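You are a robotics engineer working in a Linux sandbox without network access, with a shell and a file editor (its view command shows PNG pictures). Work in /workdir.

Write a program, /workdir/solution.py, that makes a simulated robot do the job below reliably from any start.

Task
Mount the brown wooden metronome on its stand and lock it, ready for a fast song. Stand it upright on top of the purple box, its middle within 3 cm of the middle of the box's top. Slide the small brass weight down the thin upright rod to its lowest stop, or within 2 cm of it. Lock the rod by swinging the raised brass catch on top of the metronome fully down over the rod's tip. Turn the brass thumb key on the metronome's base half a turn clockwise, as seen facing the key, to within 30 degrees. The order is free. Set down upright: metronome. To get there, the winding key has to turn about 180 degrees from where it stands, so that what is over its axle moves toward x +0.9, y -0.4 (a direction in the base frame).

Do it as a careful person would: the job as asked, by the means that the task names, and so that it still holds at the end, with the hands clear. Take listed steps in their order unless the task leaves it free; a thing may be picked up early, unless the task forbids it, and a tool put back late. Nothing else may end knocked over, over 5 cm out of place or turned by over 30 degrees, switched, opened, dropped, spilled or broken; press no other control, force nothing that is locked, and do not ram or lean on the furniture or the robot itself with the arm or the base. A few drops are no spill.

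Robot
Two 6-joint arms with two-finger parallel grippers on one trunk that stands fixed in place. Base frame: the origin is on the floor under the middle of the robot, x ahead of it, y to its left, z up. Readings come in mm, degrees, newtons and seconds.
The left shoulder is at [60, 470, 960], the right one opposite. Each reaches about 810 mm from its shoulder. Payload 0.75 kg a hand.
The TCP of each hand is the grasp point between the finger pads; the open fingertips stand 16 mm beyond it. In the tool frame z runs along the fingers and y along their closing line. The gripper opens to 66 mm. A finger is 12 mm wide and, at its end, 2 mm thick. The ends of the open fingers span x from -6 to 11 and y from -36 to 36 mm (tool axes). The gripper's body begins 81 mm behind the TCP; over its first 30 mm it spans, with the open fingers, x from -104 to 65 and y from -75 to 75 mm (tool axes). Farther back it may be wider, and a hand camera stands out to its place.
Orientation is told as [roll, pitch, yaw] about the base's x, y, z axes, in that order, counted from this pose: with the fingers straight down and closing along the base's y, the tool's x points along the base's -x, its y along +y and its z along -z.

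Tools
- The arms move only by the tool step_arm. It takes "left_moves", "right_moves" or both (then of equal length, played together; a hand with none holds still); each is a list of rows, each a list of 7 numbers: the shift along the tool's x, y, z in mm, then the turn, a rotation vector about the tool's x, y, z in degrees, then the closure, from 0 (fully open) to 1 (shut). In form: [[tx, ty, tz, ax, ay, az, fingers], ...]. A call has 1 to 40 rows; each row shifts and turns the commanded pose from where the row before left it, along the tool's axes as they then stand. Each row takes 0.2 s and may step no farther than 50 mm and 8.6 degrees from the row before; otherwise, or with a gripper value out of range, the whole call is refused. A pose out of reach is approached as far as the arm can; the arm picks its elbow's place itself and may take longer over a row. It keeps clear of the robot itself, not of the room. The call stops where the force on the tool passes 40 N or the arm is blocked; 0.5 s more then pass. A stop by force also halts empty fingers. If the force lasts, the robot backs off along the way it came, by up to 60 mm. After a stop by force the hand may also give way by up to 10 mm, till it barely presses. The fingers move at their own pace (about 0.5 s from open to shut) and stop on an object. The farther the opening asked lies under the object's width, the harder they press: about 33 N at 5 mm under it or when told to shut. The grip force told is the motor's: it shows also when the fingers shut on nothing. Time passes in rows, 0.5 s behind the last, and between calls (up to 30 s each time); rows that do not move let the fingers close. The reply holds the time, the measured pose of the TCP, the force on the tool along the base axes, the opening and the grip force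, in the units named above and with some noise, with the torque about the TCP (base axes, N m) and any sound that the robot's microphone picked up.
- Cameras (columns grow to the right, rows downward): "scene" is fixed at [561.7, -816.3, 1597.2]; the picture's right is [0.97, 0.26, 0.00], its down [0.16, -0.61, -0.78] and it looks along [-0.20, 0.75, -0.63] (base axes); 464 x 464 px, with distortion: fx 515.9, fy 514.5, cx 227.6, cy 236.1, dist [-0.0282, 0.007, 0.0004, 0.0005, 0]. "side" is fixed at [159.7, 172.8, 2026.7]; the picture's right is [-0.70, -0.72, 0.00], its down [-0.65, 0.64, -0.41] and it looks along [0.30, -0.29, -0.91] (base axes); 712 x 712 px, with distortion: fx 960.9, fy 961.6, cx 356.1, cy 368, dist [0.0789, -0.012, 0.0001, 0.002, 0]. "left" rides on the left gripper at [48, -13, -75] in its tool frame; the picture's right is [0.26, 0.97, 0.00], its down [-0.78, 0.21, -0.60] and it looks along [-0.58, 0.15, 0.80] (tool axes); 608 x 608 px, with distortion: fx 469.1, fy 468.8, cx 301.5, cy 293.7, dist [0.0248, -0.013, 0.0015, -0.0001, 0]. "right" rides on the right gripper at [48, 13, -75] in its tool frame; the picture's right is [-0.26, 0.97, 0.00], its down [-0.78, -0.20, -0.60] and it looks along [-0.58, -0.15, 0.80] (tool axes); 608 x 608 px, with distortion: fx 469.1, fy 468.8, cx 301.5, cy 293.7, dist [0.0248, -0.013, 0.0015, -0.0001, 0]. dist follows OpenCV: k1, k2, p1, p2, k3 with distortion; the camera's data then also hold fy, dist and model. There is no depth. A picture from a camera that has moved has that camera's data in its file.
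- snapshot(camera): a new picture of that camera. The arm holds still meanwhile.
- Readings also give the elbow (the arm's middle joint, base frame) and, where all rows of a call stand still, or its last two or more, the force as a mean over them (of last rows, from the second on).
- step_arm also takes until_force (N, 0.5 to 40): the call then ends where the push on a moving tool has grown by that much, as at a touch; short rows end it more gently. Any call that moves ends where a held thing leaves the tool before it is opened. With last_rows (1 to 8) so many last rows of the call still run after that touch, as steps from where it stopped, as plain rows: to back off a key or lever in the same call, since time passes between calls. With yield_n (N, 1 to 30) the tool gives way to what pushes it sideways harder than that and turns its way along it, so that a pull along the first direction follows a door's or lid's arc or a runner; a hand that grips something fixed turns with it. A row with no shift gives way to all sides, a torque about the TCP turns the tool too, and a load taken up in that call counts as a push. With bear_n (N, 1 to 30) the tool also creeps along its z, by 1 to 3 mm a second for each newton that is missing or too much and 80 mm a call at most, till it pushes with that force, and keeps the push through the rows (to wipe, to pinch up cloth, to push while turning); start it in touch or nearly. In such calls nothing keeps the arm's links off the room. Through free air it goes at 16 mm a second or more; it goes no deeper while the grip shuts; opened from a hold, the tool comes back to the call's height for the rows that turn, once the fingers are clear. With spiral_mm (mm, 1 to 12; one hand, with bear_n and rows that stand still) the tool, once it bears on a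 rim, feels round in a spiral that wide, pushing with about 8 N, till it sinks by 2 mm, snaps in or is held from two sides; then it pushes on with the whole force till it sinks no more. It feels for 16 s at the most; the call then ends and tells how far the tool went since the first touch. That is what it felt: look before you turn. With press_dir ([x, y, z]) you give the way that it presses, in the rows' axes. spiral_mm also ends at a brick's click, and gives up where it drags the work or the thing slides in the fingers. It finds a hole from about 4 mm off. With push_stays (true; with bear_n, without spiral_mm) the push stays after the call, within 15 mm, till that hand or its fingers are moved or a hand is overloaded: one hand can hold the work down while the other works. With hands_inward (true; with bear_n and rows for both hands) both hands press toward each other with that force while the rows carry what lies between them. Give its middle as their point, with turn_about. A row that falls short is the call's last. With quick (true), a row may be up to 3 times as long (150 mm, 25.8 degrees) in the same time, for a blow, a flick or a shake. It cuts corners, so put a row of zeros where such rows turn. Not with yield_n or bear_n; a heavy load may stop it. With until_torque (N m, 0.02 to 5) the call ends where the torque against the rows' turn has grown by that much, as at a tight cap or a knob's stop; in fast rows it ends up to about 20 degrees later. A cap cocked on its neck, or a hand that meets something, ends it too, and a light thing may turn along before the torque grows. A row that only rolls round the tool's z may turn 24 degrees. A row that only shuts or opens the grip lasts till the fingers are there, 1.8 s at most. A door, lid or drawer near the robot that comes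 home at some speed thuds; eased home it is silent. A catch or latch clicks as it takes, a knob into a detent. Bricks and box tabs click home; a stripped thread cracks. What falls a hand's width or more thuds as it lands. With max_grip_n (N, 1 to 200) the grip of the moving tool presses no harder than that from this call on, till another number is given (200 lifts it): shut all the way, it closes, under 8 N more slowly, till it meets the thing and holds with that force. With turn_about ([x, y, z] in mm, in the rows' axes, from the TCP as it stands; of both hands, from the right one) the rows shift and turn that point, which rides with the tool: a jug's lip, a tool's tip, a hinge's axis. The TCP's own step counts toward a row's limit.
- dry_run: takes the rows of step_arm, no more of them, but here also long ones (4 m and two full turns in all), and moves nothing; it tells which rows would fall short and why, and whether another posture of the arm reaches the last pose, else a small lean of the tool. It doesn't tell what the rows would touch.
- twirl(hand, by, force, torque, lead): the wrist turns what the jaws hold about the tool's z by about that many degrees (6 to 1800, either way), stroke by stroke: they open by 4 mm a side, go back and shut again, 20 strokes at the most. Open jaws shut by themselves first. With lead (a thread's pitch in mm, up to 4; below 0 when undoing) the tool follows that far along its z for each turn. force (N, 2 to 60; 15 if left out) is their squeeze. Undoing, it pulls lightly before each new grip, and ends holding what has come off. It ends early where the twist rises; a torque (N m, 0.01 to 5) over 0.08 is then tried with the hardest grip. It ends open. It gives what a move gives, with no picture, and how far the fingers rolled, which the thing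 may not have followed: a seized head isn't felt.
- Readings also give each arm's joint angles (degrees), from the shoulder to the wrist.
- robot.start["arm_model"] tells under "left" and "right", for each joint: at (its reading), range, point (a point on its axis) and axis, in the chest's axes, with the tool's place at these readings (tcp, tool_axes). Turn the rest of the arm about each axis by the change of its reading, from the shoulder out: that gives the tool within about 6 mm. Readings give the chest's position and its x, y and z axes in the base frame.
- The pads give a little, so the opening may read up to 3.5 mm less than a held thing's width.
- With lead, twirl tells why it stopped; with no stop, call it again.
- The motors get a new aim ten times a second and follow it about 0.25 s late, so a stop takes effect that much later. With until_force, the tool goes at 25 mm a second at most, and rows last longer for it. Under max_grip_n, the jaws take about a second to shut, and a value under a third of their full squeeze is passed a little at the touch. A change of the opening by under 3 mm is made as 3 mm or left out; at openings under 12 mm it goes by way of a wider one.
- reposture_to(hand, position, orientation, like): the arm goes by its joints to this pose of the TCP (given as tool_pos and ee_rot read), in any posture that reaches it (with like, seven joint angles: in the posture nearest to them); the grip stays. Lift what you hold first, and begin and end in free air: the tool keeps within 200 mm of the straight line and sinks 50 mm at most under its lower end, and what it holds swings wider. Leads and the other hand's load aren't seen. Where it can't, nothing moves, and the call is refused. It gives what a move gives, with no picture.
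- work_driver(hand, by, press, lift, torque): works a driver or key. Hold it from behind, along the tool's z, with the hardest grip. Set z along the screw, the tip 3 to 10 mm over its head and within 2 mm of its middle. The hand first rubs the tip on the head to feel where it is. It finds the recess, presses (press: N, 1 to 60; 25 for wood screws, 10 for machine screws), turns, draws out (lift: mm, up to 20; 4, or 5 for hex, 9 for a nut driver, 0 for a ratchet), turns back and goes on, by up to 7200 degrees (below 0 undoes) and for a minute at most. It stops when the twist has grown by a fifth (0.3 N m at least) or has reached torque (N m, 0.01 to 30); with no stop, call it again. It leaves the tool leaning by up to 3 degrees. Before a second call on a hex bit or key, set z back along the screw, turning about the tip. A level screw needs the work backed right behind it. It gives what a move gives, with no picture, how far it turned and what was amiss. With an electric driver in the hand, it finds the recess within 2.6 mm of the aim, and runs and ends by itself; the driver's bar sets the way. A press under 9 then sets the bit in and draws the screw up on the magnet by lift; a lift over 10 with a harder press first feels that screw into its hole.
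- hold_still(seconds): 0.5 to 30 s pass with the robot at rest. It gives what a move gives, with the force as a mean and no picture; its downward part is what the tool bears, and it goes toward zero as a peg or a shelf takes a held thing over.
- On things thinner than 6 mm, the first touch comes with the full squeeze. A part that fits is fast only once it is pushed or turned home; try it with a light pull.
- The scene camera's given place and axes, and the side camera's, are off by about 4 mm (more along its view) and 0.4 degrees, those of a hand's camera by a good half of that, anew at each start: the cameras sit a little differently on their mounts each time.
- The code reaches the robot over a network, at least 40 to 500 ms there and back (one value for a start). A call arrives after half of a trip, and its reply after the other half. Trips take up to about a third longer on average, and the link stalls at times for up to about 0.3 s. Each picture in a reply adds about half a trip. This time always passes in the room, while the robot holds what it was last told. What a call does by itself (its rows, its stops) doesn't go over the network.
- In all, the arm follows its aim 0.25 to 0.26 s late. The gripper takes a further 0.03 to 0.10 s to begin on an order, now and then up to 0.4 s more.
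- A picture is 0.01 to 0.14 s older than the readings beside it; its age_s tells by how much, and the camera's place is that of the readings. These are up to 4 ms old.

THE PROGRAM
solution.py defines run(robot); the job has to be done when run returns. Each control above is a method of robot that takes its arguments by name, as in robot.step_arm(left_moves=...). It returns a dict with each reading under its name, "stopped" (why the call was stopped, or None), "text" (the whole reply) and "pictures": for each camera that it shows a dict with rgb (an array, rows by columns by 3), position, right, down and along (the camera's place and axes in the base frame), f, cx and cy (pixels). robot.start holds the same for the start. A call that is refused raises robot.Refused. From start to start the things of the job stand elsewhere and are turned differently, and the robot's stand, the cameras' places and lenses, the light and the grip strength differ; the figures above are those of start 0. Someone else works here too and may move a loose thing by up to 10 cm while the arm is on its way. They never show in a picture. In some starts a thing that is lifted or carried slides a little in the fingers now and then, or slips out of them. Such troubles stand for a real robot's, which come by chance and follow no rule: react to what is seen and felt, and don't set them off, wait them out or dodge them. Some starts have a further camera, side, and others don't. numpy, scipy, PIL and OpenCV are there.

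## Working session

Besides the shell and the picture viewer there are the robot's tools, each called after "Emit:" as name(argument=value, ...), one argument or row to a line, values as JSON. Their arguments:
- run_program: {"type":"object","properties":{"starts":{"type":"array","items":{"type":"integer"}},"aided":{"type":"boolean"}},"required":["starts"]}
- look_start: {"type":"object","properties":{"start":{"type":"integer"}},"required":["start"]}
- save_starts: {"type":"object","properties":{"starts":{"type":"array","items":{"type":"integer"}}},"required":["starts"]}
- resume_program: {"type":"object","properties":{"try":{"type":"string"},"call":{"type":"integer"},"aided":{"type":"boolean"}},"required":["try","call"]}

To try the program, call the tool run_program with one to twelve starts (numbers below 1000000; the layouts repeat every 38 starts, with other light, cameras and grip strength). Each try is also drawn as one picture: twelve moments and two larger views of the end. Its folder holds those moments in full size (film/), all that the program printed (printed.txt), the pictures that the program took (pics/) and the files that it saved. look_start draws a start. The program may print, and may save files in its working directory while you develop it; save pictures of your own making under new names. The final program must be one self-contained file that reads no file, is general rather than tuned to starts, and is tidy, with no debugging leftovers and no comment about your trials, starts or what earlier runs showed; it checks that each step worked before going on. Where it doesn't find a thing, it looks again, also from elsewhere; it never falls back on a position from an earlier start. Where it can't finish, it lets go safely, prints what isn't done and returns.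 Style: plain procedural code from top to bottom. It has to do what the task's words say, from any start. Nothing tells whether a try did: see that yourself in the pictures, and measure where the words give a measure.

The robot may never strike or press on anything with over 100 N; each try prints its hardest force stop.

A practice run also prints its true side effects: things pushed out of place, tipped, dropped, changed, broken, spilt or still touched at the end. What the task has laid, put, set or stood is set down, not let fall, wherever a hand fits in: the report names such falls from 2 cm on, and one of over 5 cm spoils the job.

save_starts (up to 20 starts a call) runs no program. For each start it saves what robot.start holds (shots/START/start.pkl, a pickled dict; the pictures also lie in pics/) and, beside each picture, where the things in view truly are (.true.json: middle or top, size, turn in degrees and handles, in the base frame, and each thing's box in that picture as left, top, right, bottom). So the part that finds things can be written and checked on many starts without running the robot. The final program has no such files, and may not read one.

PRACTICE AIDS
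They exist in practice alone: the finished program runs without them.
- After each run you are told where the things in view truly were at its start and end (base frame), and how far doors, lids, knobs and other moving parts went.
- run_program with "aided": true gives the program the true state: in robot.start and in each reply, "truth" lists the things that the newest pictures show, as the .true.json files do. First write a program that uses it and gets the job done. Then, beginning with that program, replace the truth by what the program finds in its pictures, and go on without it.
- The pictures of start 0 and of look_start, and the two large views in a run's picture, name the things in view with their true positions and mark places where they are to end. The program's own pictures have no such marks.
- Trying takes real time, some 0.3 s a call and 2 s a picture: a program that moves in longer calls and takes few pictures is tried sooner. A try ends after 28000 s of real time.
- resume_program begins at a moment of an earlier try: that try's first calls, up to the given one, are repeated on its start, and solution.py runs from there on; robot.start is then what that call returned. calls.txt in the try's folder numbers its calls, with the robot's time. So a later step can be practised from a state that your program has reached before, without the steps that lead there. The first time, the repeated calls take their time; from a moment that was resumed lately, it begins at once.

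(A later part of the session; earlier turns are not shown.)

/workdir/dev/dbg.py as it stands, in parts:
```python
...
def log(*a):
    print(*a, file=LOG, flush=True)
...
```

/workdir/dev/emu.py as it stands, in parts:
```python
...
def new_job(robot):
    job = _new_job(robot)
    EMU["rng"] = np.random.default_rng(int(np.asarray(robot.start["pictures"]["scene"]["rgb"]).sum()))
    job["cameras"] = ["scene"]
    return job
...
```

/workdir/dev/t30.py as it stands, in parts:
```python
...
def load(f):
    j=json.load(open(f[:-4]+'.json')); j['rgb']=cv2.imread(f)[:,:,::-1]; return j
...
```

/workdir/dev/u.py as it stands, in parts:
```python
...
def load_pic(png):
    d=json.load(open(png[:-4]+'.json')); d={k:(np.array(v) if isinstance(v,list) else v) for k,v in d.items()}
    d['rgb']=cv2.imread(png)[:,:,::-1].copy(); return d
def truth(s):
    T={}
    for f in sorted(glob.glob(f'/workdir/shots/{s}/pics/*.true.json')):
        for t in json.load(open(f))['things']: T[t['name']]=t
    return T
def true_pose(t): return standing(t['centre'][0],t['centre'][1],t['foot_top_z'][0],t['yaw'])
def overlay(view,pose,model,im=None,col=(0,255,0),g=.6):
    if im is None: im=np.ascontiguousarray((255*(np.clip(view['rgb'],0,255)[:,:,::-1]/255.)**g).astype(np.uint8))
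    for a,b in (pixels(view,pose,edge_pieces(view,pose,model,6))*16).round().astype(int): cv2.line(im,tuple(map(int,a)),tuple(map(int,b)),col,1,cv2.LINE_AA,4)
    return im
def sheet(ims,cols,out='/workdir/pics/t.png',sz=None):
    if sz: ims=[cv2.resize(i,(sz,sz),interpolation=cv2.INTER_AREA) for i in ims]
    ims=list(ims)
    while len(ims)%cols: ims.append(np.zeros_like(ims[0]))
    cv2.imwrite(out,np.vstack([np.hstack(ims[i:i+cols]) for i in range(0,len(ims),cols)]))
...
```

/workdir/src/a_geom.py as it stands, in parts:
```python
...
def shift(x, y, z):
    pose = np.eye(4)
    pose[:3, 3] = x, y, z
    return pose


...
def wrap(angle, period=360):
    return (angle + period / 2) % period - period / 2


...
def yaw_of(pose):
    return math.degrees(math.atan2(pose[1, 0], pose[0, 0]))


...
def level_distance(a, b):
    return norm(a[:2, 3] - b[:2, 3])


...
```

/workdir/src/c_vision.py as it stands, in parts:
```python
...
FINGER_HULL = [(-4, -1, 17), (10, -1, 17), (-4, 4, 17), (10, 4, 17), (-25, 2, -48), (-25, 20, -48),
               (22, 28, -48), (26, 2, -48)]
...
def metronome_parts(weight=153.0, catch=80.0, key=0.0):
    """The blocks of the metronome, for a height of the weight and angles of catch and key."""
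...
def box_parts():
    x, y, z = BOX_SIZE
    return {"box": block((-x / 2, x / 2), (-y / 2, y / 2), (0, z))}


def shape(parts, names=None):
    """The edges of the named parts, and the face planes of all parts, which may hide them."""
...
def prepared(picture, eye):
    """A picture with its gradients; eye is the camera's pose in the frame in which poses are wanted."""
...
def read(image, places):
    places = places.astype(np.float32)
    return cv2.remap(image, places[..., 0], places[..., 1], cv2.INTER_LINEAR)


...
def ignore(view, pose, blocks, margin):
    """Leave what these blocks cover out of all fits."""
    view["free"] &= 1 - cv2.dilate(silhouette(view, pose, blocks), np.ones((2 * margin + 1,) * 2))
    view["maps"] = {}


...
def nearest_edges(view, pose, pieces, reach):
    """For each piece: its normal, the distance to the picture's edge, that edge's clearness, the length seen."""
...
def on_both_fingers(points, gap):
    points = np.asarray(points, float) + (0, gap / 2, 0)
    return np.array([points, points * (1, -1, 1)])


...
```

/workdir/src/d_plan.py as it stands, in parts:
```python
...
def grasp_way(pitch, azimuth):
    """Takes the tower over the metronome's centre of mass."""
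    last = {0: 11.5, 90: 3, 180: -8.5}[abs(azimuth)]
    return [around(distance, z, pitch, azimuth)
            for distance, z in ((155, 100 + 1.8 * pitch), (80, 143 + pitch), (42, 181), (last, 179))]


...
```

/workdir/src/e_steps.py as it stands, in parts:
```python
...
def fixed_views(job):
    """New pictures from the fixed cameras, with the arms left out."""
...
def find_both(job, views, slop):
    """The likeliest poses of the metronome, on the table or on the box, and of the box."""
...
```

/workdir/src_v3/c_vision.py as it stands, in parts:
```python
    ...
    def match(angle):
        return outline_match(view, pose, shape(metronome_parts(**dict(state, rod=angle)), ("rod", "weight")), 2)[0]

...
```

```bash
cd /workdir; cat src/e_steps.py; cat dev/dbg.py dev/emu.py dev/lg.sh
```

```text
# ---------------------------------------------------------------- finding the things

WORK_AREA = [(x, y) for x in (330, 550) for y in (-220, 0, 220)]
BOX_AREA = [(x, y) for x in (420, 660) for y in (-280, -60, 160, 380)]
CASE_PARTS = "base", "tower", "scale", "key", "catch"


def new_job(robot):
    job = {"robot": robot, "mean": np.zeros(len(FIRST_SPREAD)), "spread": FIRST_SPREAD.copy(), "arms": {},
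           "parts": {"weight": 153.0, "catch": 80.0, "key": 0.0}, "key goal": None, "inspected": False, "failures": [],
           "cameras": [name for name in ("scene", "side") if name in robot.start["pictures"]]}
    for hand in HANDS:
        picture, pose = robot.start["pictures"][hand], read_pose(hand, robot.start)
        arm = {"robot": robot, "hand": hand, "aim": pose, "aim_known": False, "closure": 0.0, "loaded": False,
               "clicks": 0, "side": np.zeros(6), "trail": np.zeros((2, 6)), "offsets": job["mean"][SLOTS[hand]],
               "told mount": inv(pose) @ camera_pose(picture)}
        take_reading(arm, robot.start)
        arm["home"], arm["camera"] = arm["read"].copy(), fit_mount(picture, arm["told mount"])
        job["arms"][hand] = arm
    return job


def fixed_views(job):
    """New pictures from the fixed cameras, with the arms left out."""
    views = []
    for name in job["cameras"]:
        picture = job["robot"].snapshot(camera=name)["pictures"][name]
        views.append(prepared(picture, camera_pose(picture)))
        for arm in job["arms"].values():
            ignore_arm(views[-1], arm)
    return views


def find_box(views, metronome, places, slop=0.2):
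    """The box's likeliest pose, leaving out what the metronome covers."""
    views = [dict(view, free=view["free"].copy(), maps={}) for view in views]
    for view in views if metronome is not None else ():
        ignore(view, metronome, metronome_parts().values(), 3)
    return search_table(views, shape(box_parts()), purple, TABLE_Z, places, range(0, 180, 15), 150, slop)


def find_both(job, views, slop):
    """The likeliest poses of the metronome, on the table or on the box, and of the box."""
    model, yaws = shape(metronome_parts(**job["parts"]), CASE_PARTS), range(0, 360, 15)
    box = find_box(views, None, BOX_AREA, slop)
    metronome = search_table(views, model, wooden, TABLE_Z, WORK_AREA + BOX_AREA, yaws, 150, slop)
    raised = search_table(views, model, wooden, TABLE_Z + BOX_SIZE[2], [box["pose"][:2, 3]], yaws, 70, slop)
    if raised["score"] > metronome["score"] - 0.05 and level_distance(raised["pose"], box["pose"]) < 90:
        metronome = raised
    return {"metronome": metronome, "box": find_box(views, metronome["pose"], BOX_AREA, slop)}


def compare(job, views, metronome):
    """Check the believed places in each fixed camera's picture; tells whether the box has stayed where it was."""
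    model, box = shape(metronome_parts(**job["parts"]), CASE_PARTS), place_of(job, "box")
    fits = [find_box([view], metronome, [box[:2, 3]]) for view in views]
    best = max(fits, key=lambda fit: fit["score"])
    agreed = [fit["score"] for camera, fit in zip(job["cameras"], fits) if confirm(job, camera, "box", fit)]
    moved = best["score"] > max([0.45] + agreed) + 0.17
    if moved:
        believe(job, "box", best["pose"], 15, 5)
    for camera, view, fit in zip(job["cameras"], views, fits):
        if moved:
            confirm(job, camera, "box", fit)
        confirm(job, camera, "metronome", search_table([view], model, wooden, metronome[2, 3], [metronome[:2, 3]],
                                                       yaw_of(metronome) + np.array([-6, 0, 6]), 45))
    return not moved


def survey(job):
    """Find both things with the fixed cameras; failing that, move the arms and look from the hands as well."""
    missing = {"metronome", "box"}
    for azimuth in (None, 25, 65):
        for hand, arm in job["arms"].items() if azimuth else ():
            pose = shift(290, -270 * MIRROR[hand], 1290) @ aimed(azimuth * MIRROR[hand], 70)
            travel(arm, postures(hand, pose)[0], [])
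        fixed = fixed_views(job)
        for hand in (None,) + HANDS * bool(azimuth):
            views = [hand_view(job["arms"][hand])] if hand else fixed
            for name, found in find_both(job, views, 2 if hand else 0.2).items():
                if name in missing and found["score"] > 0.55:
                    missing.remove(name)
                    believe(job, name, found["pose"], 30, 6)
            if not missing:
                compare(job, fixed, place_of(job, "metronome"))
                return True
    print("Not found:", ", ".join(sorted(missing)))
    return False


# ---------------------------------------------------------------- steps

def surroundings(job, hand):
    return obstacles_for(hand, place_of(job, "metronome"), place_of(job, "box"))


def park(job, hand):
    arm = job["arms"][hand]
    return abs(joints_of(arm) - arm["home"]).max() < 8 or travel(arm, arm["home"], surroundings(job, hand))


def look(job, arm, *names):
    """The metronome's pose in a new picture from the hand; None unless the named parts can be read too."""
    view, parts = hand_view(arm), job["parts"]
    met = sight(job, arm, view, "metronome", shape(metronome_parts(**parts)))
    for name in names if met is not None else ():
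        value = gauge(view, met, parts, name)
        if value is None:
            return None
        parts[name] += wrap(value - parts[name], 180) if name == "key" else value - parts[name]
    return met


def approach(job, step, far=(), near=()):
    """Look from the step's far place, then from its near one until two looks agree; returns the metronome's pose."""
    arm, way = job["arms"][step["hand"]], step["way"]
    if not all(park(job, hand) for hand in HANDS if hand != step["hand"]):
        return None
    if not travel(arm, step["joints"], surroundings(job, step["hand"])):
        return None
    met = look(job, arm, *far)
    stops = way[:2]
    for _ in range(3):
        if met is None or not glide(arm, [met @ pose for pose in stops], 15):
            return None
        expected = inv(pose_of(arm)) @ place_of(job, "metronome")
        met, stops = look(job, arm, *near), way[1:2]
        if met is not None and agree(expected, inv(pose_of(arm)) @ met):
            return met
    return None


def agree(a, b):
    middle = shift(0, 0, 150)
    change = step_between(a @ middle, b @ middle)
    return norm(change[:3]) < 6 and norm(change[3:]) < 3


def withdraw(job, arm, stops):
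    """Draw the hand back through these poses and open it."""
    doubt(job, "metronome", 3, 2)
    return glide(arm, stops, 10, free=False) and set_gap(arm, 66)


def catch_is_down(job):
    return job["parts"]["catch"] < 10


def weight_is_down(job):
    return job["parts"]["weight"] < WEIGHT_LOWEST + 9


def key_is_turned(job):
    return job["key goal"] is not None and job["parts"]["key"] > job["key goal"] - 16


def is_mounted(job):
    metronome = place_of(job, "metronome")
    return is_raised(metronome) and level_distance(metronome, place_of(job, "box")) < 18


def close_catch(job, step):
    arm, way = job["arms"][step["hand"]], step["way"]
    met = approach(job, step, near=["catch"])
    if met is None:
        return False
    if not catch_is_down(job):
        clicks = arm["clicks"]
        if set_gap(arm, 5) and glide(arm, [met @ way[2]]) and settle(arm, met @ way[3]):
            press(arm, [met @ pose for pose in way[4:]], 4)
        above = shift(0, 0, (met @ way[2] - pose_of(arm))[2, 3] - 25) @ pose_of(arm)
        if not withdraw(job, arm, [above, met @ shift(0, 0, -25) @ way[2], met @ way[1]]):
            return False
        job["parts"]["catch"] = 0.0 if arm["clicks"] > clicks else 27.0
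        met = look(job, arm) if catch_is_down(job) else look(job, arm, "catch")
    return met is not None and glide(arm, [met @ way[0]], 15) and catch_is_down(job)


def lower_weight(job, step):
    """Push the weight down unless it is there already; this also inspects the catch."""
    arm, way = job["arms"][step["hand"]], step["way"]
    met = approach(job, step, far=["weight"], near=["catch"])
    if met is None:
        return False
    if weight_is_down(job) or not catch_is_down(job):
        job["inspected"] = True
        return glide(arm, [met @ way[0]], 15)
    if set_gap(arm, 12) and settle(arm, met @ way[2]) and glide(arm, [met @ way[3]], 6):
        press(arm, [met @ way[4]], 6)
    above = shift(0, 0, 12) @ pose_of(arm)
    if not withdraw(job, arm, [above, met @ shift(0, -50, 12) @ inv(met) @ above, met @ way[0]]):
        return False
    job["inspected"] = look(job, arm, "weight", "catch") is not None
    return job["inspected"] and weight_is_down(job)


def turn_key(job, step):
    arm, parts = job["arms"][step["hand"]], job["parts"]
    met = approach(job, step, near=["key"])
    if met is None:
        return False
    if job["key goal"] is None:
        job["key goal"] = parts["key"] + 180
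    start = angle = parts["key"]
    job["inspected"] = False
    if set_gap(arm, 22) and settle(arm, met @ key_pose(-100, start)) and press(arm, [met @ key_pose(-71, start)], 6) \
            and set_gap(arm, 0) and 2 < arm["gap"] < 9:
        joints, roll = joints_of(arm), np.eye(6)[5] * MIRROR[step["hand"]]
        follow(arm, [joints + a * roll for a in np.linspace(0, job["key goal"] - start, 29)[1:]], False, 2)
        angle = start + (joints_of(arm) - joints) @ roll
    parts["key"] = angle
    if not set_gap(arm, 22) or not withdraw(job, arm, [met @ key_pose(-165, angle)]):
        return False
    return look(job, arm, "key") is not None and key_is_turned(job)


# ---------------------------------------------------------------- carrying
# A grip holds the tool's pose in the metronome's frame as it was taken, and how far that has slid down since.

def holds(arm):
    return arm["gap"] > 25


def held_at(grip):
    return shift(0, 0, grip["slide"]) @ grip["taken"]


def hanging(arm, grip):
    return pose_of(arm) @ inv(held_at(grip))


def slide_mark(arm, taken):
    """A measure that grows as the tower slides down: by the opening on its tapered sides, else by its top's edge."""
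    if abs(taken[0, 1]) > 0.7:
        return -arm["gap"] / TOWER_TAPER
    view, x = hand_view(arm), math.copysign(14.6, taken[0, 3] - 100 * taken[0, 2])
    rim = np.linspace((x, -8, 220.3), (x, 33, 220.3), 8)
    for slide in range(50, -8, -1):
        pose = pose_of(arm) @ inv(taken) @ shift(0, 0, -slide)
        if np.median(nearest_edges(view, pose, np.stack([rim[:-1], rim[1:]], 1), 5)[2]) > 0.75:
            return slide
    return None


def still_held(arm, grip):
    """Tells whether the metronome is in the fingers, and notes how far it has slid."""
    mark = slide_mark(arm, grip["taken"]) if holds(arm) else None
    if mark is not None and grip["mark"] is not None:
        grip["slide"] = max(0, mark - grip["mark"])
    return holds(arm)


def rise(arm, grip, pose):
    """Lift the held metronome until it hangs about as high as this pose."""
    for extra in (0, 6, 12):
        if (pose - hanging(arm, grip))[2, 3] < 6:
            return True
        lifted = glide(arm, [shift(0, 0, extra) @ pose @ held_at(grip)], 8, free=False, tries=2)
        if not still_held(arm, grip) or not lifted or grip["slide"] > grip["allowed"]:
            return False
    return (pose - hanging(arm, grip))[2, 3] < 10


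def set_down(arm, grip, place):
    """Lower the held metronome past the height at which it should stand; tells whether something bears it."""
    pose, depth = place @ held_at(grip), 8
    for _ in range(7):
        before = pose_of(arm)
        unhindered = press(arm, [shift(0, 0, -depth) @ pose], 5)
        height = (pose_of(arm) - pose)[2, 3]
        if not holds(arm) or height < -12:
            return False
        if unhindered and depth > 8 and (before - pose_of(arm))[2, 3] < 2.5:
            break
        depth += 8 * unhindered
    if height > 45:
        return False
    arm["loaded"] = False
    press(arm, [shift(0, 0, -2) @ pose_of(arm)], 6)
    return True


def bring(job, arm, grip, goal):
    """Carry the metronome to above a place, checking the grip after lifting, before the box and at the end."""
    here = hanging(arm, grip)
    if level_distance(here, goal) < 6 and abs(wrap(yaw_of(here) - yaw_of(goal))) < 10:
        return True
    way = carry_way(here, goal, place_of(job, "box"))
    first = way[0].copy()
    first[2, 3] = min(first[2, 3], max(here[2, 3], TABLE_Z) + HALF_WAY_UP)
    low = len(list(itertools.takewhile(lambda pose: pose[2, 3] <= TABLE_Z + HALF_WAY_UP, way)))
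    if not rise(arm, grip, first):
        return False
    for leg in filter(None, (way[1:low], way[low:])):
        moved = glide(arm, [pose @ held_at(grip) for pose in leg], 25, 5, tries=2)
        if not still_held(arm, grip) or not moved or grip["slide"] > grip["allowed"]:
            return False
    return True


def deliver(job, arm, grip, goal):
    """Bring the metronome to above a place, look where it and the box now are, and make up for the difference."""
    for looked in (False, True):
        box = place_of(job, "box")
        if is_raised(goal):
            goal = standing(*box[:2, 3], goal[2, 3], yaw_of(goal))
        elif room_between(goal, box) < 8:
            return None
        if not bring(job, arm, grip, goal):
            return None
        if not looked:
            here = hanging(arm, grip)
            believe_held(job, arm, held_at(grip), here[2, 3])
            compare(job, fixed_views(job), here)
    return goal


def footing(metronome, box, start):
    """Where the hanging metronome would stand if it were lowered; None over the edge of the box."""
    if level_distance(metronome, start) < 12:
        return start
    if room_between(metronome, box) > 12:
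        return standing(*metronome[:2, 3], TABLE_Z, yaw_of(metronome))
    if level_distance(metronome, box) < 22:
        return standing(*metronome[:2, 3], TABLE_Z + BOX_SIZE[2], yaw_of(metronome))
    return None


def convey(job, arm, start, goal):
    """Take the gripped metronome to its goal, or after trouble to the first safe place; tells whether it stands."""
    grip = {"taken": inv(start) @ pose_of(arm), "slide": 0, "allowed": 10}
    grip["mark"] = slide_mark(arm, grip["taken"])
    for aim in (goal, goal, start, goal, start):
        place = deliver(job, arm, grip, aim)
        if place is None:
            place = footing(hanging(arm, grip), place_of(job, "box"), start)
        if holds(arm) and place is not None and set_down(arm, grip, place):
            believe_held(job, arm, held_at(grip), place[2, 3])
            return True
        if not holds(arm):
            print("The metronome slipped from the hand.")
            return False
        grip["allowed"] = math.inf
    here = hanging(arm, grip)
    set_down(arm, grip, standing(*here[:2, 3], TABLE_Z, yaw_of(here)))
    return False


def carry(job, step):
    arm, way = job["arms"][step["hand"]], step["way"]
    met = approach(job, step)
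    if met is None:
        return False
    seen = inv(pose_of(arm)) @ met
    box_stayed = compare(job, fixed_views(job), met)
    met = pose_of(arm) @ seen
    if not box_stayed:
        return glide(arm, [met @ way[0]], 15)
    job["inspected"], stands = False, False
    if settle(arm, met @ way[2]) and press(arm, [met @ way[3]], 8) and set_gap(arm, 0) and 40 < arm["gap"] < 60:
        arm["loaded"], trail = True, arm["trail"].copy()
        stands = convey(job, arm, met, step["goal"])
        arm["loaded"], arm["trail"] = False, trail
    place = place_of(job, "metronome") if stands else pose_of(arm) @ inv(way[3])
    if not set_gap(arm, 66) or not withdraw(job, arm, [place @ pose for pose in way[2::-1]]) or not stands:
        return False
    met = look(job, arm)
    if met is None:
        return False
    compare(job, fixed_views(job), met)
    return is_mounted(job) if is_raised(step["goal"]) else level_distance(met, step["goal"]) < 40


STEPS = {"catch": close_catch, "carry": carry, "weight": lower_weight, "key": turn_key}


# ---- development helpers
import pickle, traceback
LOG = open("log.txt", "w")
np.set_printoptions(suppress=True, linewidth=200)
def log(*a):
    print(*a, file=LOG, flush=True)
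LAST = {}
def spy(robot):
    step, snap, repo = robot.step_arm, robot.snapshot, robot.reposture_to
    def note(r):
        for t in r.get("truth") or []:
            LAST[t["name"]] = t
        LAST["n"] = LAST.get("n", 0) + 1
    def step_arm(**k):
        r = step(**k); note(r)
        h = "left" if "left_moves" in k else "right"
        extra = " ".join(l for l in r["text"].split("\n") if any(w in l for w in ("sound", "click", "thud", "heard")))[:80]
        log(f"  #{LAST['n']} t={r['time']} {h[0]} {len(k[h + '_moves'])}r f={np.round(r[h + '_ft_force']).astype(int)} gap={r[h + '_finger_gap']} z={r[h + '_tool_pos'][2]:.0f} q={np.delete(np.round(r[h + '_joint angles']).astype(int), 2)}", state(), ("STOP " + r["stopped"][:90]) if r["stopped"] else "", extra)
        return r
    def snapshot(**k):
        r = snap(**k); note(r)
        log(f"  #{LAST['n']} snap {k['camera']}")
        return r
    def reposture_to(**k):
        r = repo(**k); note(r)
        return r
    note(robot.start); LAST["n"] = 0
    robot.step_arm, robot.snapshot, robot.reposture_to = step_arm, snapshot, reposture_to
def state():
    m = LAST.get("metronome")
    if not m: return ""
    return f"| M {np.array(m['centre'], int)} y{m['yaw']:.0f} t{m['tilt']} B {np.array(LAST['pedal box']['centre'][:2], int)} " + " ".join(f"{n[0]}={LAST[k]['now']}" for n, k in (("w", "metronome weight"), ("c", "metronome catch"), ("k", "winding key"), ("p", "metronome pendulum")) if k in LAST)
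def tru(name):
    t = LAST[name]
    return standing(t["centre"][0], t["centre"][1], t["foot_top_z"][0], t["yaw"])
def save_overlay(view, pose, model):
    im = np.ascontiguousarray((255 * (np.clip(view["rgb"], 0, 255)[:, :, ::-1] / 255.) ** .6).astype(np.uint8))
    if pose is not None:
        for a, b in (pixels(view, pose, edge_pieces(view, pose, model, 6)) * 16).round().astype(int):
            cv2.line(im, tuple(map(int, a)), tuple(map(int, b)), (0, 255, 0), 1, cv2.LINE_AA, 4)
    cv2.imwrite(f"fit_{LAST.get('n', 0):03d}.jpg", im)
SIGHTS, BOXES = [], []
_sight, _gauge, _plan, _find_box, _find_both, _set_down, _run = sight, gauge, plan, find_box, find_both, set_down, run
def sight(job, arm, view, name, model):
    before = inv(pose_of(arm)) @ place_of(job, name)
    rec = dict(n=LAST.get("n"), hand=arm["hand"], name=name, gap=arm["gap"], parts=dict(job["parts"]), read=arm["read"].copy(), mean=job["mean"].copy(), spread=job["spread"].copy(), mount=arm["camera"]["mount"], truth=dict(LAST), gauged=[])
    pose = _sight(job, arm, view, name, model)
    rec.update(pose=pose, eye=view["eye"]); SIGHTS.append(rec); pickle.dump(SIGHTS, open("sights.pkl", "wb"))
    fit = view["fit"]
    save_overlay(view, pose if pose is not None else fit["pose"], model)
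    o = shift(0, 0, 150)
    log(f"sight #{LAST['n']} {fit['share']:.2f}/{fit['length']:.0f}{' moved' * fit['moved']}", *(["FAILED"] if pose is None else ["change", step_between(before @ o, inv(pose_of(arm)) @ pose @ o).round(1), "off", arm["offsets"].round(1), "at", job["mean"][SLOTS[name]].round(0)]))
    return pose
def gauge(view, pose, st, name):
    v = _gauge(view, pose, st, name)
    SIGHTS[-1]["gauged"].append(name); pickle.dump(SIGHTS, open("sights.pkl", "wb"))
    t = LAST.get({"weight": "metronome weight", "catch": "metronome catch", "key": "winding key"}[name])
    log("gauge", name, v, "true", t and t["now"] + 108 * (name == "weight"), np.round(view.get("gauge", (0, 0))[1:], 2))
    return v
def describe(st):
    return f"{st['kind']}:{st['hand'][0]}{st['name'][2]}@{st['name'][3]:.0f}" + (f"->{'box' if is_raised(st['goal']) else 'tab'}{st['goal'][:2,3].round()}{yaw_of(st['goal']):.0f}" if "goal" in st else "") + f"({st['score']:.1f})"
def plan(*a):
    steps = _plan(*a)
    log("PLAN", steps and " ".join(map(describe, steps)), state())
    return steps
def find_box(views, metronome, places, slop=0.2):
    f = _find_box(views, metronome, places, slop)
    return f
_compare, _confirm, _send = compare, confirm, send
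NOTES, MOVES = [], []
def confirm(job, camera, name, found):
    ok = _confirm(job, camera, name, found)
    NOTES.append(f"{camera[:2]}{name[0].upper()}{found['score']:.2f}{'' if ok else '!'}")
    return ok
def compare(job, views, metronome):
    BOXES.append(dict(n=LAST["n"], metronome=metronome, place=place_of(job, "box")[:2, 3], free=[np.packbits(v["free"]) for v in views], truth=dict(LAST))); pickle.dump(BOXES, open("boxes.pkl", "wb"))
    ok = _compare(job, views, metronome)
    err = [(job["mean"][SLOTS[n]][:2] - LAST[k]["centre"][:2]).round() for n, k in (("box", "pedal box"), ("metronome", "metronome")) if k in LAST]
    log(f"compare #{LAST['n']}", "" if ok else "MOVED", *NOTES, "err", *err, "cams", job["mean"][20:].round()); NOTES.clear()
    return ok
def send(arm, poses):
    before = arm["read"].copy()
    ok = _send(arm, poses)
    r, h = arm["reading"], arm["hand"]
    MOVES.append(dict(n=LAST["n"], hand=h, ok=ok, known=arm["aim_known"], aim=arm["aim"].copy(), read=arm["read"].copy(), before=before, side=arm["side"].copy(), load=5.0 * arm["loaded"], gap=arm["gap"], trail=arm["trail"].copy(),
                      force=r[h + "_ft_force"], torque=r[h + "_torque"], stopped=r["stopped"], poses=np.array(poses), offsets=arm["offsets"].copy(), who=[f.name for f in traceback.extract_stack()[-6:-1]], truth=LAST.get("metronome")))
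    pickle.dump(MOVES, open("moves.pkl", "wb"))
    return ok
def find_both(job, views, slop):
    f = _find_both(job, views, slop)
    log("SURVEY", slop, *(f"{n} {v['score']:.2f} {v['pose'][:3, 3].round()} {yaw_of(v['pose']):.0f}" for n, v in f.items()), state())
    return f
def set_down(arm, grip, place):
    ok = _set_down(arm, grip, place)
    log("set_down", ok, "dz", round((hanging(arm, grip) - place)[2, 3], 1))
    return ok
_still_held = still_held
def still_held(arm, grip):
    ok = _still_held(arm, grip)
    m = LAST.get("metronome")
    log("held", ok, "slide", round(grip["slide"], 1), "mark", grip["mark"] and round(grip["mark"]), "zerr", m and round(hanging(arm, grip)[2, 3] - m["foot_top_z"][0], 1), "room", round(room_between(hanging(arm, grip), tru("pedal box"))) if m else "")
    return ok
def run(robot):
    spy(robot)
    try:
        _run(robot)
    except Exception:
        log(traceback.format_exc()); raise
    log("END", state())

_new_job, _survey, _carry = new_job, survey, carry
EMU = {}
def new_job(robot):
    job = _new_job(robot)
    EMU["rng"] = np.random.default_rng(int(np.asarray(robot.start["pictures"]["scene"]["rgb"]).sum()))
    job["cameras"] = ["scene"]
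    return job
def nudge(job, name):
    a = EMU["rng"].uniform(0, 2 * math.pi)
    d = np.array([90 * math.cos(a), 90 * math.sin(a), 0, EMU["rng"].uniform(-20, 20)])
    job["mean"][SLOTS[name]] += d
    log("PLAN EMU", name, d.round())
def survey(job):
    ok = _survey(job)
    if "m" not in EMU:
        EMU["m"] = 1; nudge(job, "metronome")
    return ok
def carry(job, step):
    if "b" not in EMU and is_raised(step["goal"]):
        EMU["b"] = 1; nudge(job, "box")
    return _carry(job, step)
STEPS["carry"] = carry
#!/bin/bash
# lg.sh run start from to : compact log
sed -n "${3:-1},${4:-999}p" /workdir/runs/$1_start$2/log.txt | grep -v " snap " | sed -e 's/ w=.*c=/ c=/; s/ k=-\?0.0//; s/\[ */[/g; s/  */ /g; s/\.\]/]/g; s/\. / /g; s/ off \[[^]]*\]//; s/STOP stopped in row \([0-9]*\)[^:]*: the \([a-z]*\).*/STOP\1 \2/; s/ t=[0-9.]*//' | cut -c1-${W:-150}
```

```bash
cd /workdir; cat dev/sl.py; cat dev/u.py; cat dev/t40.py; ls runs | awk -F_ '{print $1}' | sort | uniq -c | tr '\n' ' '
```

```text
import glob,re,numpy as np,pickle,os
tot=0
for d in sorted(glob.glob('/workdir/runs/0*')):
    run=int(os.path.basename(d).split('_')[0])
    if run<9 or not os.path.exists(d+'/moves.pkl'): continue
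    try: M=pickle.load(open(d+'/moves.pkl','rb'))
    except Exception: continue
    prev=None; ev=[]
    for m in M:
        t=m.get('truth')
        if not t: continue
        L=m['load']>0 and 'set_gap' not in m['who']
        import sys; sys.path.insert(0,'/workdir')
        if 'g' not in globals():
            g={}; exec(open('/workdir/final_v1.py.txt').read(),g)
        z=g['tool_pose'](m['hand'],m['read']+m['offsets'])[2,3]-t['foot_top_z'][0]
        if L and prev is not None and 25<prev[1]<60:
            dz=z-prev[0]
            if (dz>5 or m['gap']<25) and 'set_down' not in m['who'] or m['gap']<25:
                ev.append(f"#{m['n']} {[w for w in m['who'] if w in ('rise','bring','set_down','convey','carry')][-1:]} rows{len(m['poses'])} h{prev[2]-880:.0f}->{t['foot_top_z'][0]-880:.0f} dz{dz:.0f} gap{prev[1]:.0f}->{m['gap']:.0f} t{t['tilt']}"+(' LEFT' if m['stopped'] and 'left the' in m['stopped'] else ''))
        prev=(z,m['gap'],t['foot_top_z'][0])
    tot+=1
    if ev: print(os.path.basename(d),' | '.join(ev))
print(tot)
import sys, pickle, json, glob, time, os
for f in sorted(glob.glob('/workdir/src/[a-f]_*.py')): exec(compile(open(f).read(),f,'exec'))
def load_pic(png):
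    d=json.load(open(png[:-4]+'.json')); d={k:(np.array(v) if isinstance(v,list) else v) for k,v in d.items()}
    d['rgb']=cv2.imread(png)[:,:,::-1].copy(); return d
def truth(s):
    T={}
    for f in sorted(glob.glob(f'/workdir/shots/{s}/pics/*.true.json')):
        for t in json.load(open(f))['things']: T[t['name']]=t
    return T
def true_pose(t): return standing(t['centre'][0],t['centre'][1],t['foot_top_z'][0],t['yaw'])
def overlay(view,pose,model,im=None,col=(0,255,0),g=.6):
    if im is None: im=np.ascontiguousarray((255*(np.clip(view['rgb'],0,255)[:,:,::-1]/255.)**g).astype(np.uint8))
    for a,b in (pixels(view,pose,edge_pieces(view,pose,model,6))*16).round().astype(int): cv2.line(im,tuple(map(int,a)),tuple(map(int,b)),col,1,cv2.LINE_AA,4)
    return im
def sheet(ims,cols,out='/workdir/pics/t.png',sz=None):
    if sz: ims=[cv2.resize(i,(sz,sz),interpolation=cv2.INTER_AREA) for i in ims]
    ims=list(ims)
    while len(ims)%cols: ims.append(np.zeros_like(ims[0]))
    cv2.imwrite(out,np.vstack([np.hstack(ims[i:i+cols]) for i in range(0,len(ims),cols)]))
def load_sights(pattern):
    out=[]
    for d in sorted(glob.glob('/workdir/runs/'+pattern)):
        if not os.path.exists(d+'/sights.pkl'): continue
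        snaps=[int(l.split()[0][1:]) for l in open(d+'/log.txt') if ' snap ' in l]
        files=sorted(f for f in glob.glob(d+'/pics/*.png') if not os.path.basename(f).startswith('000'))
        for r in pickle.load(open(d+'/sights.pkl','rb')):
            r['file']=files[snaps.index(r['n'])]; r['run']=os.path.basename(d); T=r['truth']
            r['true']=dict(weight=108+T['metronome weight']['now'],catch=T['metronome catch']['now'],key=T['winding key']['now'],rod=T['metronome pendulum']['now']) if 'metronome weight' in T and 'metronome catch' in T and 'winding key' in T else None
            out.append(r)
    return out
def view_of(r):
    v=prepared(load_pic(r['file']),r['eye']); ignore(v,r['eye']@inv(r['mount']),on_both_fingers(FINGER_HULL,r['gap']),3); return v
exec(open('u.py').read())
job={"parts":{"weight":153.0,"catch":80.0,"key":0.0}}
for s in range(int(sys.argv[1]),38,2):
    T=truth(s); P=pickle.load(open(f'/workdir/shots/{s}/start.pkl','rb'))['pictures']; out=[]
    for cams in (['scene'],['scene','side']):
        if not all(c in P for c in cams): continue
        f=find_both(job,[prepared(P[c],camera_pose(P[c])) for c in cams],0.2)
        for n,k in (('metronome','metronome'),('box','pedal box')):
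            out+= [round(f[n]['score'],2),round(level_distance(f[n]['pose'],true_pose(T[k]))),round(wrap(yaw_of(f[n]['pose'])-T[k]['yaw'],180 if n=='box' else 360))]
    print(s,*out,flush=True)
      1 003       4 004       1 005       4 006       1 007       8 008       1 009       1 010       1 011      10 012      12 013       1 014       1 015      12 016      12 017       6 018       1 019       1 020       1 021      12 022      12 023      12 024       4 025       1 026       1 027       1 028       8 029 
```

```bash
cd /workdir; grep -l "held .* mark [0-9]" runs/*/log.txt | tr '\n' ' '; echo; grep -h "held .* mark -\?[0-9]\{1,2\} " runs/*/log.txt | wc -l; nproc; df -h . | tail -1
```

```text
runs/016_start103/log.txt runs/016_start80/log.txt runs/016_start85/log.txt runs/016_start87/log.txt runs/017_start118/log.txt runs/017_start122/log.txt runs/017_start124/log.txt runs/022_start134/log.txt runs/022_start138/log.txt runs/022_start144/log.txt runs/025_start204/log.txt runs/029_start225/log.txt runs/029_start227/log.txt 
51
2
/dev/vda        252G  4.3G   77G   6% /
```

```bash
cd /workdir/dev; cat > t41.py <<'EOF'
exec(open('u.py').read())
import re
cases=[]
for d in sorted(glob.glob('/workdir/runs/0*')):
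    if not os.path.exists(d+'/log.txt') or not os.path.exists(d+'/sights.pkl'): continue
    L=open(d+'/log.txt').read().split('\n')
    if not any(re.match(r'held .* mark -?\d{1,2} ',l) for l in L): continue
    snaps=[int(l.split()[0][1:]) for l in L if ' snap ' in l]
    files=sorted(f for f in glob.glob(d+'/pics/*.png') if not os.path.basename(f).startswith('000'))
    try: S=pickle.load(open(d+'/sights.pkl','rb'))
    except Exception: continue
    step=None; gap=66
    for i,l in enumerate(L):
        if l.startswith('PLAN') and 'EMU' not in l:
            m=re.match(r'PLAN carry:(\w)(\d+)@(-?\d+)',l); step=m and (m[1],int(m[2]),int(m[3]))
        m=re.search(r'gap=([\d.]+)',l)
        if m: gap=float(m[1])
        if step and abs(step[2])==90 and (' snap left' in l or ' snap right' in l) and 25<gap<60:
            n=int(l.split()[0][1:]); hand=l.split()[-1]
            mount=[r['mount'] for r in S if r['hand']==hand][-1]
            try: f=files[snaps.index(n)]
            except Exception: continue
            cases.append(dict(run=os.path.basename(d),n=n,file=f,step=step,gap=gap,mount=mount,nxt=L[i+1][:70] if L[i+1].startswith('held') else ''))
pickle.dump(cases,open('marks.pkl','wb'))
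print(len(cases))
def profile(c,reach=5):
    taken=grasp_way(c['step'][1],c['step'][2])[3]
    v=prepared(load_pic(c['file']),c['mount']); ignore(v,np.eye(4),on_both_fingers(FINGER_HULL,c['gap']),3)
    x=math.copysign(14.6,taken[0,3]-100*taken[0,2]); rim=np.linspace((x,-8,220.3),(x,33,220.3),8)
    out=[]
    for s in range(50,-8,-1):
        out.append(np.median(nearest_edges(v,inv(taken)@shift(0,0,-s),np.stack([rim[:-1],rim[1:]],1),reach)[2]))
    return np.array(out)
for c in cases:
    p=profile(c); s=np.arange(50,-8,-1)
    first=s[np.argmax(p>.75)] if (p>.75).any() else None
    below=p[:np.argmax(p>.75)-3].max() if first is not None and np.argmax(p>.75)>4 else 0
    print(c['run'][1:],c['n'],*c['step'],'first',first,'val',p[np.argmax(p>.75):][:3].max().round(2),'below',round(float(below),2),'|',c['nxt'][10:50])
EOF
python t41.py
```

```text
67
16_start103 26 l 40 -90 first -1 val 1.0 below 0.28 | 
16_start103 28 l 40 -90 first -1 val 1.0 below 0.34 | slide 0 mark 0 zerr -1.0 room 35
16_start103 30 l 40 -90 first -1 val 1.0 below 0.32 | slide 0 mark 0 zerr -0.8 room 8
16_start103 32 l 40 -90 first -1 val 1.0 below 0.38 | slide 0 mark 0 zerr -1.4 room -17
16_start103 34 l 40 -90 first -1 val 1.0 below 0.5 | slide 0 mark 0 zerr -2.4 room -121
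16_start80 29 l 20 -90 first 3 val 0.99 below 0.34 | 
16_start80 31 l 20 -90 first 3 val 1.0 below 0.35 | slide 0 mark 3 zerr -1.2 room 140
16_start80 33 l 20 -90 first 3 val 1.0 below 0.44 | slide 0 mark 3 zerr -3.0 room 29
16_start80 35 l 20 -90 first 3 val 1.0 below 0.5 | slide 0 mark 3 zerr -4.5 room 1
16_start80 37 l 20 -90 first 3 val 1.0 below 0.47 | slide 0 mark 3 zerr -3.5 room -27
16_start80 39 l 20 -90 first 3 val 1.0 below 0.46 | slide 0 mark 3 zerr 2.3 room -122
16_start80 63 l 10 -90 first 1 val 0.99 below 0.33 | 
16_start80 65 l 10 -90 first 1 val 0.99 below 0.3 | slide 0 mark 2 zerr 1.0 room -122
16_start80 67 l 10 -90 first 1 val 1.0 below 0.51 | slide 0 mark 2 zerr -0.2 room -116
16_start85 27 r 40 90 first 2 val 1.0 below 0.15 | 
16_start85 29 r 40 90 first 2 val 1.0 below 0.15 | slide 0 mark 2 zerr -0.3 room 226
16_start85 31 r 40 90 first 2 val 1.0 below 0.14 | slide 0 mark 2 zerr -0.1 room 58
16_start87 26 r 40 90 first 2 val 1.0 below 0.24 | 
16_start87 28 r 40 90 first 2 val 1.0 below 0.24 | slide 0 mark 2 zerr 0.6 room 59
16_start87 30 r 40 90 first 2 val 0.99 below 0.24 | slide 0 mark 2 zerr 0.9 room 46
17_start118 27 l 20 -90 first 2 val 1.0 below 0.24 | 
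17_start118 29 l 20 -90 first 2 val 1.0 below 0.34 | slide 0 mark 2 zerr -1.4 room 141
17_start118 31 l 20 -90 first 2 val 1.0 below 0.4 | slide 0 mark 2 zerr -2.5 room 30
17_start118 33 l 20 -90 first 2 val 1.0 below 0.46 | slide 0 mark 2 zerr -3.3 room 2
17_start118 35 l 20 -90 first 2 val 1.0 below 0.38 | slide 0 mark 2 zerr -2.0 room -26
17_start118 37 l 20 -90 first 2 val 1.0 below 0.34 | slide 0 mark 2 zerr 0.1 room -119
17_start118 41 l 20 -90 first 2 val 1.0 below 0.37 | slide 0 mark 2 zerr -0.7 room -120
17_start118 90 l 20 -90 first 2 val 1.0 below 0.41 | 
17_start118 92 l 20 -90 first 2 val 1.0 below 0.31 | slide 0 mark 0 zerr 0.5 room -127
17_start118 94 l 20 -90 first 2 val 1.0 below 0.44 | slide 0 mark 0 zerr 0.8 room -119
17_start122 51 l 30 -90 first 1 val 0.99 below 0.1 | 
17_start122 53 l 30 -90 first 1 val 1.0 below 0.1 | slide 0 mark 1 zerr 1.5 room 27
17_start122 55 l 30 -90 first 1 val 1.0 below 0.09 | slide 0 mark 1 zerr 2.4 room 9
17_start122 57 l 30 -90 first 1 val 1.0 below 0.11 | slide 0 mark 1 zerr 2.9 room -8
17_start122 59 l 30 -90 first 2 val 1.0 below 0.13 | slide 0 mark 1 zerr 3.8 room -109
17_start124 25 l 10 90 first 4 val 0.99 below 0.53 | 
17_start124 27 l 10 90 first 4 val 1.0 below 0.55 | slide 0 mark 3 zerr 2.1 room 7
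17_start124 29 l 10 90 first 4 val 1.0 below 0.34 | slide 0 mark 3 zerr 2.1 room -9
17_start124 31 l 10 90 first 4 val 0.99 below 0.4 | slide 0 mark 3 zerr 1.7 room -28
17_start124 33 l 10 90 first 4 val 0.99 below 0.15 | slide 0 mark 3 zerr 1.7 room -109
22_start134 26 l 10 90 first 1 val 0.99 below 0.11 | 
22_start134 28 l 10 90 first 1 val 0.99 below 0.11 | slide 0 mark 2 zerr 1.1 room 75
22_start134 30 l 10 90 first 0 val 1.0 below 0.07 | slide 0 mark 2 zerr 3.1 room -111
22_start138 28 l 30 90 first 1 val 1.0 below 0.28 | 
22_start138 30 l 30 90 first 1 val 1.0 below 0.29 | slide 0 mark 1 zerr -1.8 room 135
22_start138 32 l 30 90 first 1 val 1.0 below 0.3 | slide 0 mark 1 zerr -2.0 room 77
22_start138 34 l 30 90 first 1 val 1.0 below 0.12 | slide 0 mark 1 zerr -1.8 room -117
22_start144 28 l 10 -90 first 2 val 1.0 below 0.35 | 
22_start144 30 l 10 -90 first 2 val 1.0 below 0.43 | slide 0 mark 2 zerr -0.2 room 146
22_start144 32 l 10 -90 first 2 val 1.0 below 0.5 | slide 0 mark 2 zerr 1.0 room 97
25_start204 40 r 40 -90 first 0 val 0.99 below 0.35 | 
25_start204 42 r 40 -90 first 0 val 0.99 below 0.46 | slide 0 mark 0 zerr 0.2 room 171
25_start204 44 r 40 -90 first 0 val 1.0 below 0.44 | slide 0 mark 0 zerr -0.4 room 85
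25_start204 67 l 30 90 first 0 val 1.0 below 0.22 | 
25_start204 69 l 30 90 first 0 val 1.0 below 0.29 | slide 0 mark 1 zerr -0.9 room 83
25_start204 71 l 30 90 first 0 val 1.0 below 0.13 | slide 0 mark 1 zerr 1.1 room -106
29_start225 28 r 30 -90 first 0 val 1.0 below 0.61 | 
29_start225 30 r 30 -90 first 0 val 1.0 below 0.58 | slide 0 mark 1 zerr 0.1 room 0
29_start225 32 r 30 -90 first 0 val 1.0 below 0.18 | slide 0 mark 1 zerr 1.8 room 65
29_start227 33 r 20 90 first 3 val 1.0 below 0.13 | 
29_start227 35 r 20 90 first 3 val 1.0 below 0.14 | slide 0 mark 2 zerr -0.1 room 52
29_start227 37 r 20 90 first 4 val 1.0 below 0.72 | slide 35 mark 2 zerr -30.9 room -106
29_start227 46 r 20 90 first 35 val 0.78 below 0.31 | slide 32 mark 2 zerr -26.4 room -109
29_start227 49 r 20 90 first 4 val 1.0 below 0.13 | slide 0 mark 2 zerr 2.3 room 49
29_start227 70 r 30 90 first 0 val 1.0 below 0.11 | 
29_start227 72 r 30 90 first 0 val 1.0 below 0.14 | slide 0 mark 2 zerr 0.1 room 47
29_start227 74 r 30 90 first 1 val 1.0 below 0.1 | slide 0 mark 2 zerr 4.1 room -115
```

Emit:
save_starts(
  starts=[1003,5017,12345,23456,77777,100001,250007,333333,400011,500005,654321,700019,812345,900001,999983,999999],
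)

```text
shots/1003: start.pkl, pics/000_scene.true.json, pics/000_right.true.json, pics/000_left.true.json, pics/000_side.true.json
shots/5017: start.pkl, pics/000_scene.true.json, pics/000_right.true.json, pics/000_left.true.json, pics/000_side.true.json
shots/12345: start.pkl, pics/000_scene.true.json, pics/000_right.true.json, pics/000_left.true.json, pics/000_side.true.json
shots/23456: start.pkl, pics/000_scene.true.json, pics/000_right.true.json, pics/000_left.true.json, pics/000_side.true.json
shots/77777: start.pkl, pics/000_scene.true.json, pics/000_right.true.json, pics/000_left.true.json, pics/000_side.true.json
shots/100001: start.pkl, pics/000_scene.true.json, pics/000_right.true.json, pics/000_left.true.json, pics/000_side.true.json
shots/250007: start.pkl, pics/000_scene.true.json, pics/000_right.true.json, pics/000_left.true.json, pics/000_side.true.json
shots/333333: start.pkl, pics/000_scene.true.json, pics/000_right.true.json, pics/000_left.true.json, pics/000_side.true.json
shots/400011: start.pkl, pics/000_scene.true.json, pics/000_right.true.json, pics/000_left.true.json, pics/000_side.true.json
shots/500005: start.pkl, pics/000_scene.true.json, pics/000_right.true.json, pics/000_left.true.json, pics/000_side.true.json
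shots/654321: start.pkl, pics/000_scene.true.json, pics/000_right.true.json, pics/000_left.true.json, pics/000_side.true.json
shots/700019: start.pkl, pics/000_scene.true.json, pics/000_right.true.json, pics/000_left.true.json, pics/000_side.true.json
shots/812345: start.pkl, pics/000_scene.true.json, pics/000_right.true.json, pics/000_left.true.json, pics/000_side.true.json
shots/900001: start.pkl, pics/000_scene.true.json, pics/000_right.true.json, pics/000_left.true.json, pics/000_side.true.json
shots/999983: start.pkl, pics/000_scene.true.json, pics/000_right.true.json, pics/000_left.true.json, pics/000_side.true.json
shots/999999: start.pkl, pics/000_scene.true.json, pics/000_right.true.json, pics/000_left.true.json, pics/000_side.true.json
```

```bash
cd /workdir/dev; cat > t42.py <<'EOF'
exec(open('u.py').read())
job={"parts":{"weight":153.0,"catch":80.0,"key":0.0}}
S=sorted(int(d) for d in os.listdir('/workdir/shots'))
for s in S[int(sys.argv[1])::2]:
    T=truth(s); P=pickle.load(open(f'/workdir/shots/{s}/start.pkl','rb'))['pictures']; out=[]
    class R: start=pickle.load(open(f'/workdir/shots/{s}/start.pkl','rb')); snapshot=staticmethod(lambda camera: R.start)
    job=new_job(R); job['cameras']=['scene']
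    f=find_both(job,fixed_views(job),0.2)
    for n,k in (('metronome','metronome'),('box','pedal box')):
        out+= [round(f[n]['score'],2),round(level_distance(f[n]['pose'],true_pose(T[k]))),round(wrap(yaw_of(f[n]['pose'])-T[k]['yaw'],180 if n=='box' else 360))]
    print(s,s%38,*out,flush=True)
EOF
export OMP_NUM_THREADS=1; (python t42.py 0 > o0.txt & python t42.py 1 > o1.txt; wait); cat o0.txt o1.txt | sort -k6 -n | awk '{printf "%s | ", $0; if (NR%3==0) print ""}'
```

```text
77777 29 0.84 16 1 0.21 207 25 | 7 7 0.83 11 1 0.74 21 2 | 37 37 0.83 5 -2 0.76 6 0 | 
5 5 0.83 5 0 0.78 3 0 | 29 29 0.85 16 -1 0.83 8 0 | 16 16 0.88 10 0 0.84 18 1 | 
26 26 0.83 3 -2 0.84 4 -1 | 28 28 0.85 8 -1 0.84 12 -2 | 33 33 0.54 871 -78 0.84 14 0 | 
8 8 0.83 4 0 0.84 8 1 | 35 35 0.76 4 -2 0.85 2 -1 | 0 0 0.87 9 1 0.86 14 2 | 
250007 5 0.76 8 1 0.86 9 0 | 400011 23 0.81 2 2 0.86 2 1 | 654321 37 0.86 6 1 0.86 9 0 | 
10 10 0.84 5 0 0.87 8 -1 | 3 3 0.82 15 2 0.87 15 0 | 6 6 0.85 12 1 0.88 13 0 | 
14 14 0.78 5 4 0.89 6 2 | 18 18 0.81 8 2 0.89 9 0 | 9 9 0.84 4 -1 0.89 4 1 | 
900001 9 0.79 10 -2 0.89 9 0 | 15 15 0.81 2 0 0.9 2 0 | 333333 35 0.8 11 -1 0.9 13 0 | 
36 36 0.85 6 0 0.9 6 0 | 700019 21 0.85 2 0 0.9 3 -1 | 2 2 0.87 11 1 0.91 11 1 | 
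21 21 0.82 3 0 0.91 2 0 | 22 22 0.87 1 0 0.91 5 -1 | 23 23 0.81 12 -2 0.91 9 0 | 
24 24 0.81 10 0 0.91 6 -1 | 25 25 0.81 12 0 0.91 15 0 | 27 27 0.82 6 4 0.91 5 0 | 
32 32 0.78 0 -1 0.91 1 -1 | 999983 13 0.84 4 0 0.91 4 0 | 1 1 0.82 7 -2 0.92 4 0 | 
1003 15 0.84 19 2 0.92 23 -1 | 19 19 0.84 6 0 0.92 5 0 | 23456 10 0.82 7 0 0.92 10 0 | 
12 12 0.9 4 1 0.93 4 0 | 12345 33 0.81 9 -1 0.93 9 0 | 20 20 0.84 7 1 0.93 5 0 | 
34 34 0.82 12 0 0.93 11 -1 | 500005 1 0.84 3 0 0.93 6 -1 | 812345 19 0.83 16 2 0.93 13 0 | 
999999 29 0.82 13 0 0.93 11 0 | 11 11 0.78 6 0 0.94 5 -1 | 13 13 0.86 4 1 0.94 4 0 | 
17 17 0.88 5 1 0.94 6 -1 | 30 30 0.89 6 0 0.94 7 0 | 5017 1 0.86 5 1 0.94 5 0 | 
31 31 0.84 9 -2 0.95 7 0 | 100001 23 0.83 6 0 0.96 7 0 | 4 4 0.86 2 -1 0.96 1 0 | 
```

```bash
cd /workdir/dev; cat > t43.py <<'EOF'
exec(open('u.py').read())
ims=[]
for s in (77777,33):
    T=truth(s)
    class R: start=pickle.load(open(f'/workdir/shots/{s}/start.pkl','rb')); snapshot=staticmethod(lambda camera: R.start)
    job=new_job(R); job['cameras']=['scene']
    v=fixed_views(job)[0]
    im=overlay(v,true_pose(T['metronome']),shape(metronome_parts()))
    im=overlay(v,true_pose(T['pedal box']),shape(box_parts()),im,(255,255,0))
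    im[v['free']==0]//=2
    ims.append(im)
    print(s,T['metronome']['centre'],T['pedal box']['centre'])
sheet(ims,2,sz=600)
EOF
python t43.py
```

```text
77777 [515.0, -126.0, 993.0] [502.0, 219.0, 912.0]
33 [353.0, -22.0, 993.0] [502.0, -12.0, 912.0]
```

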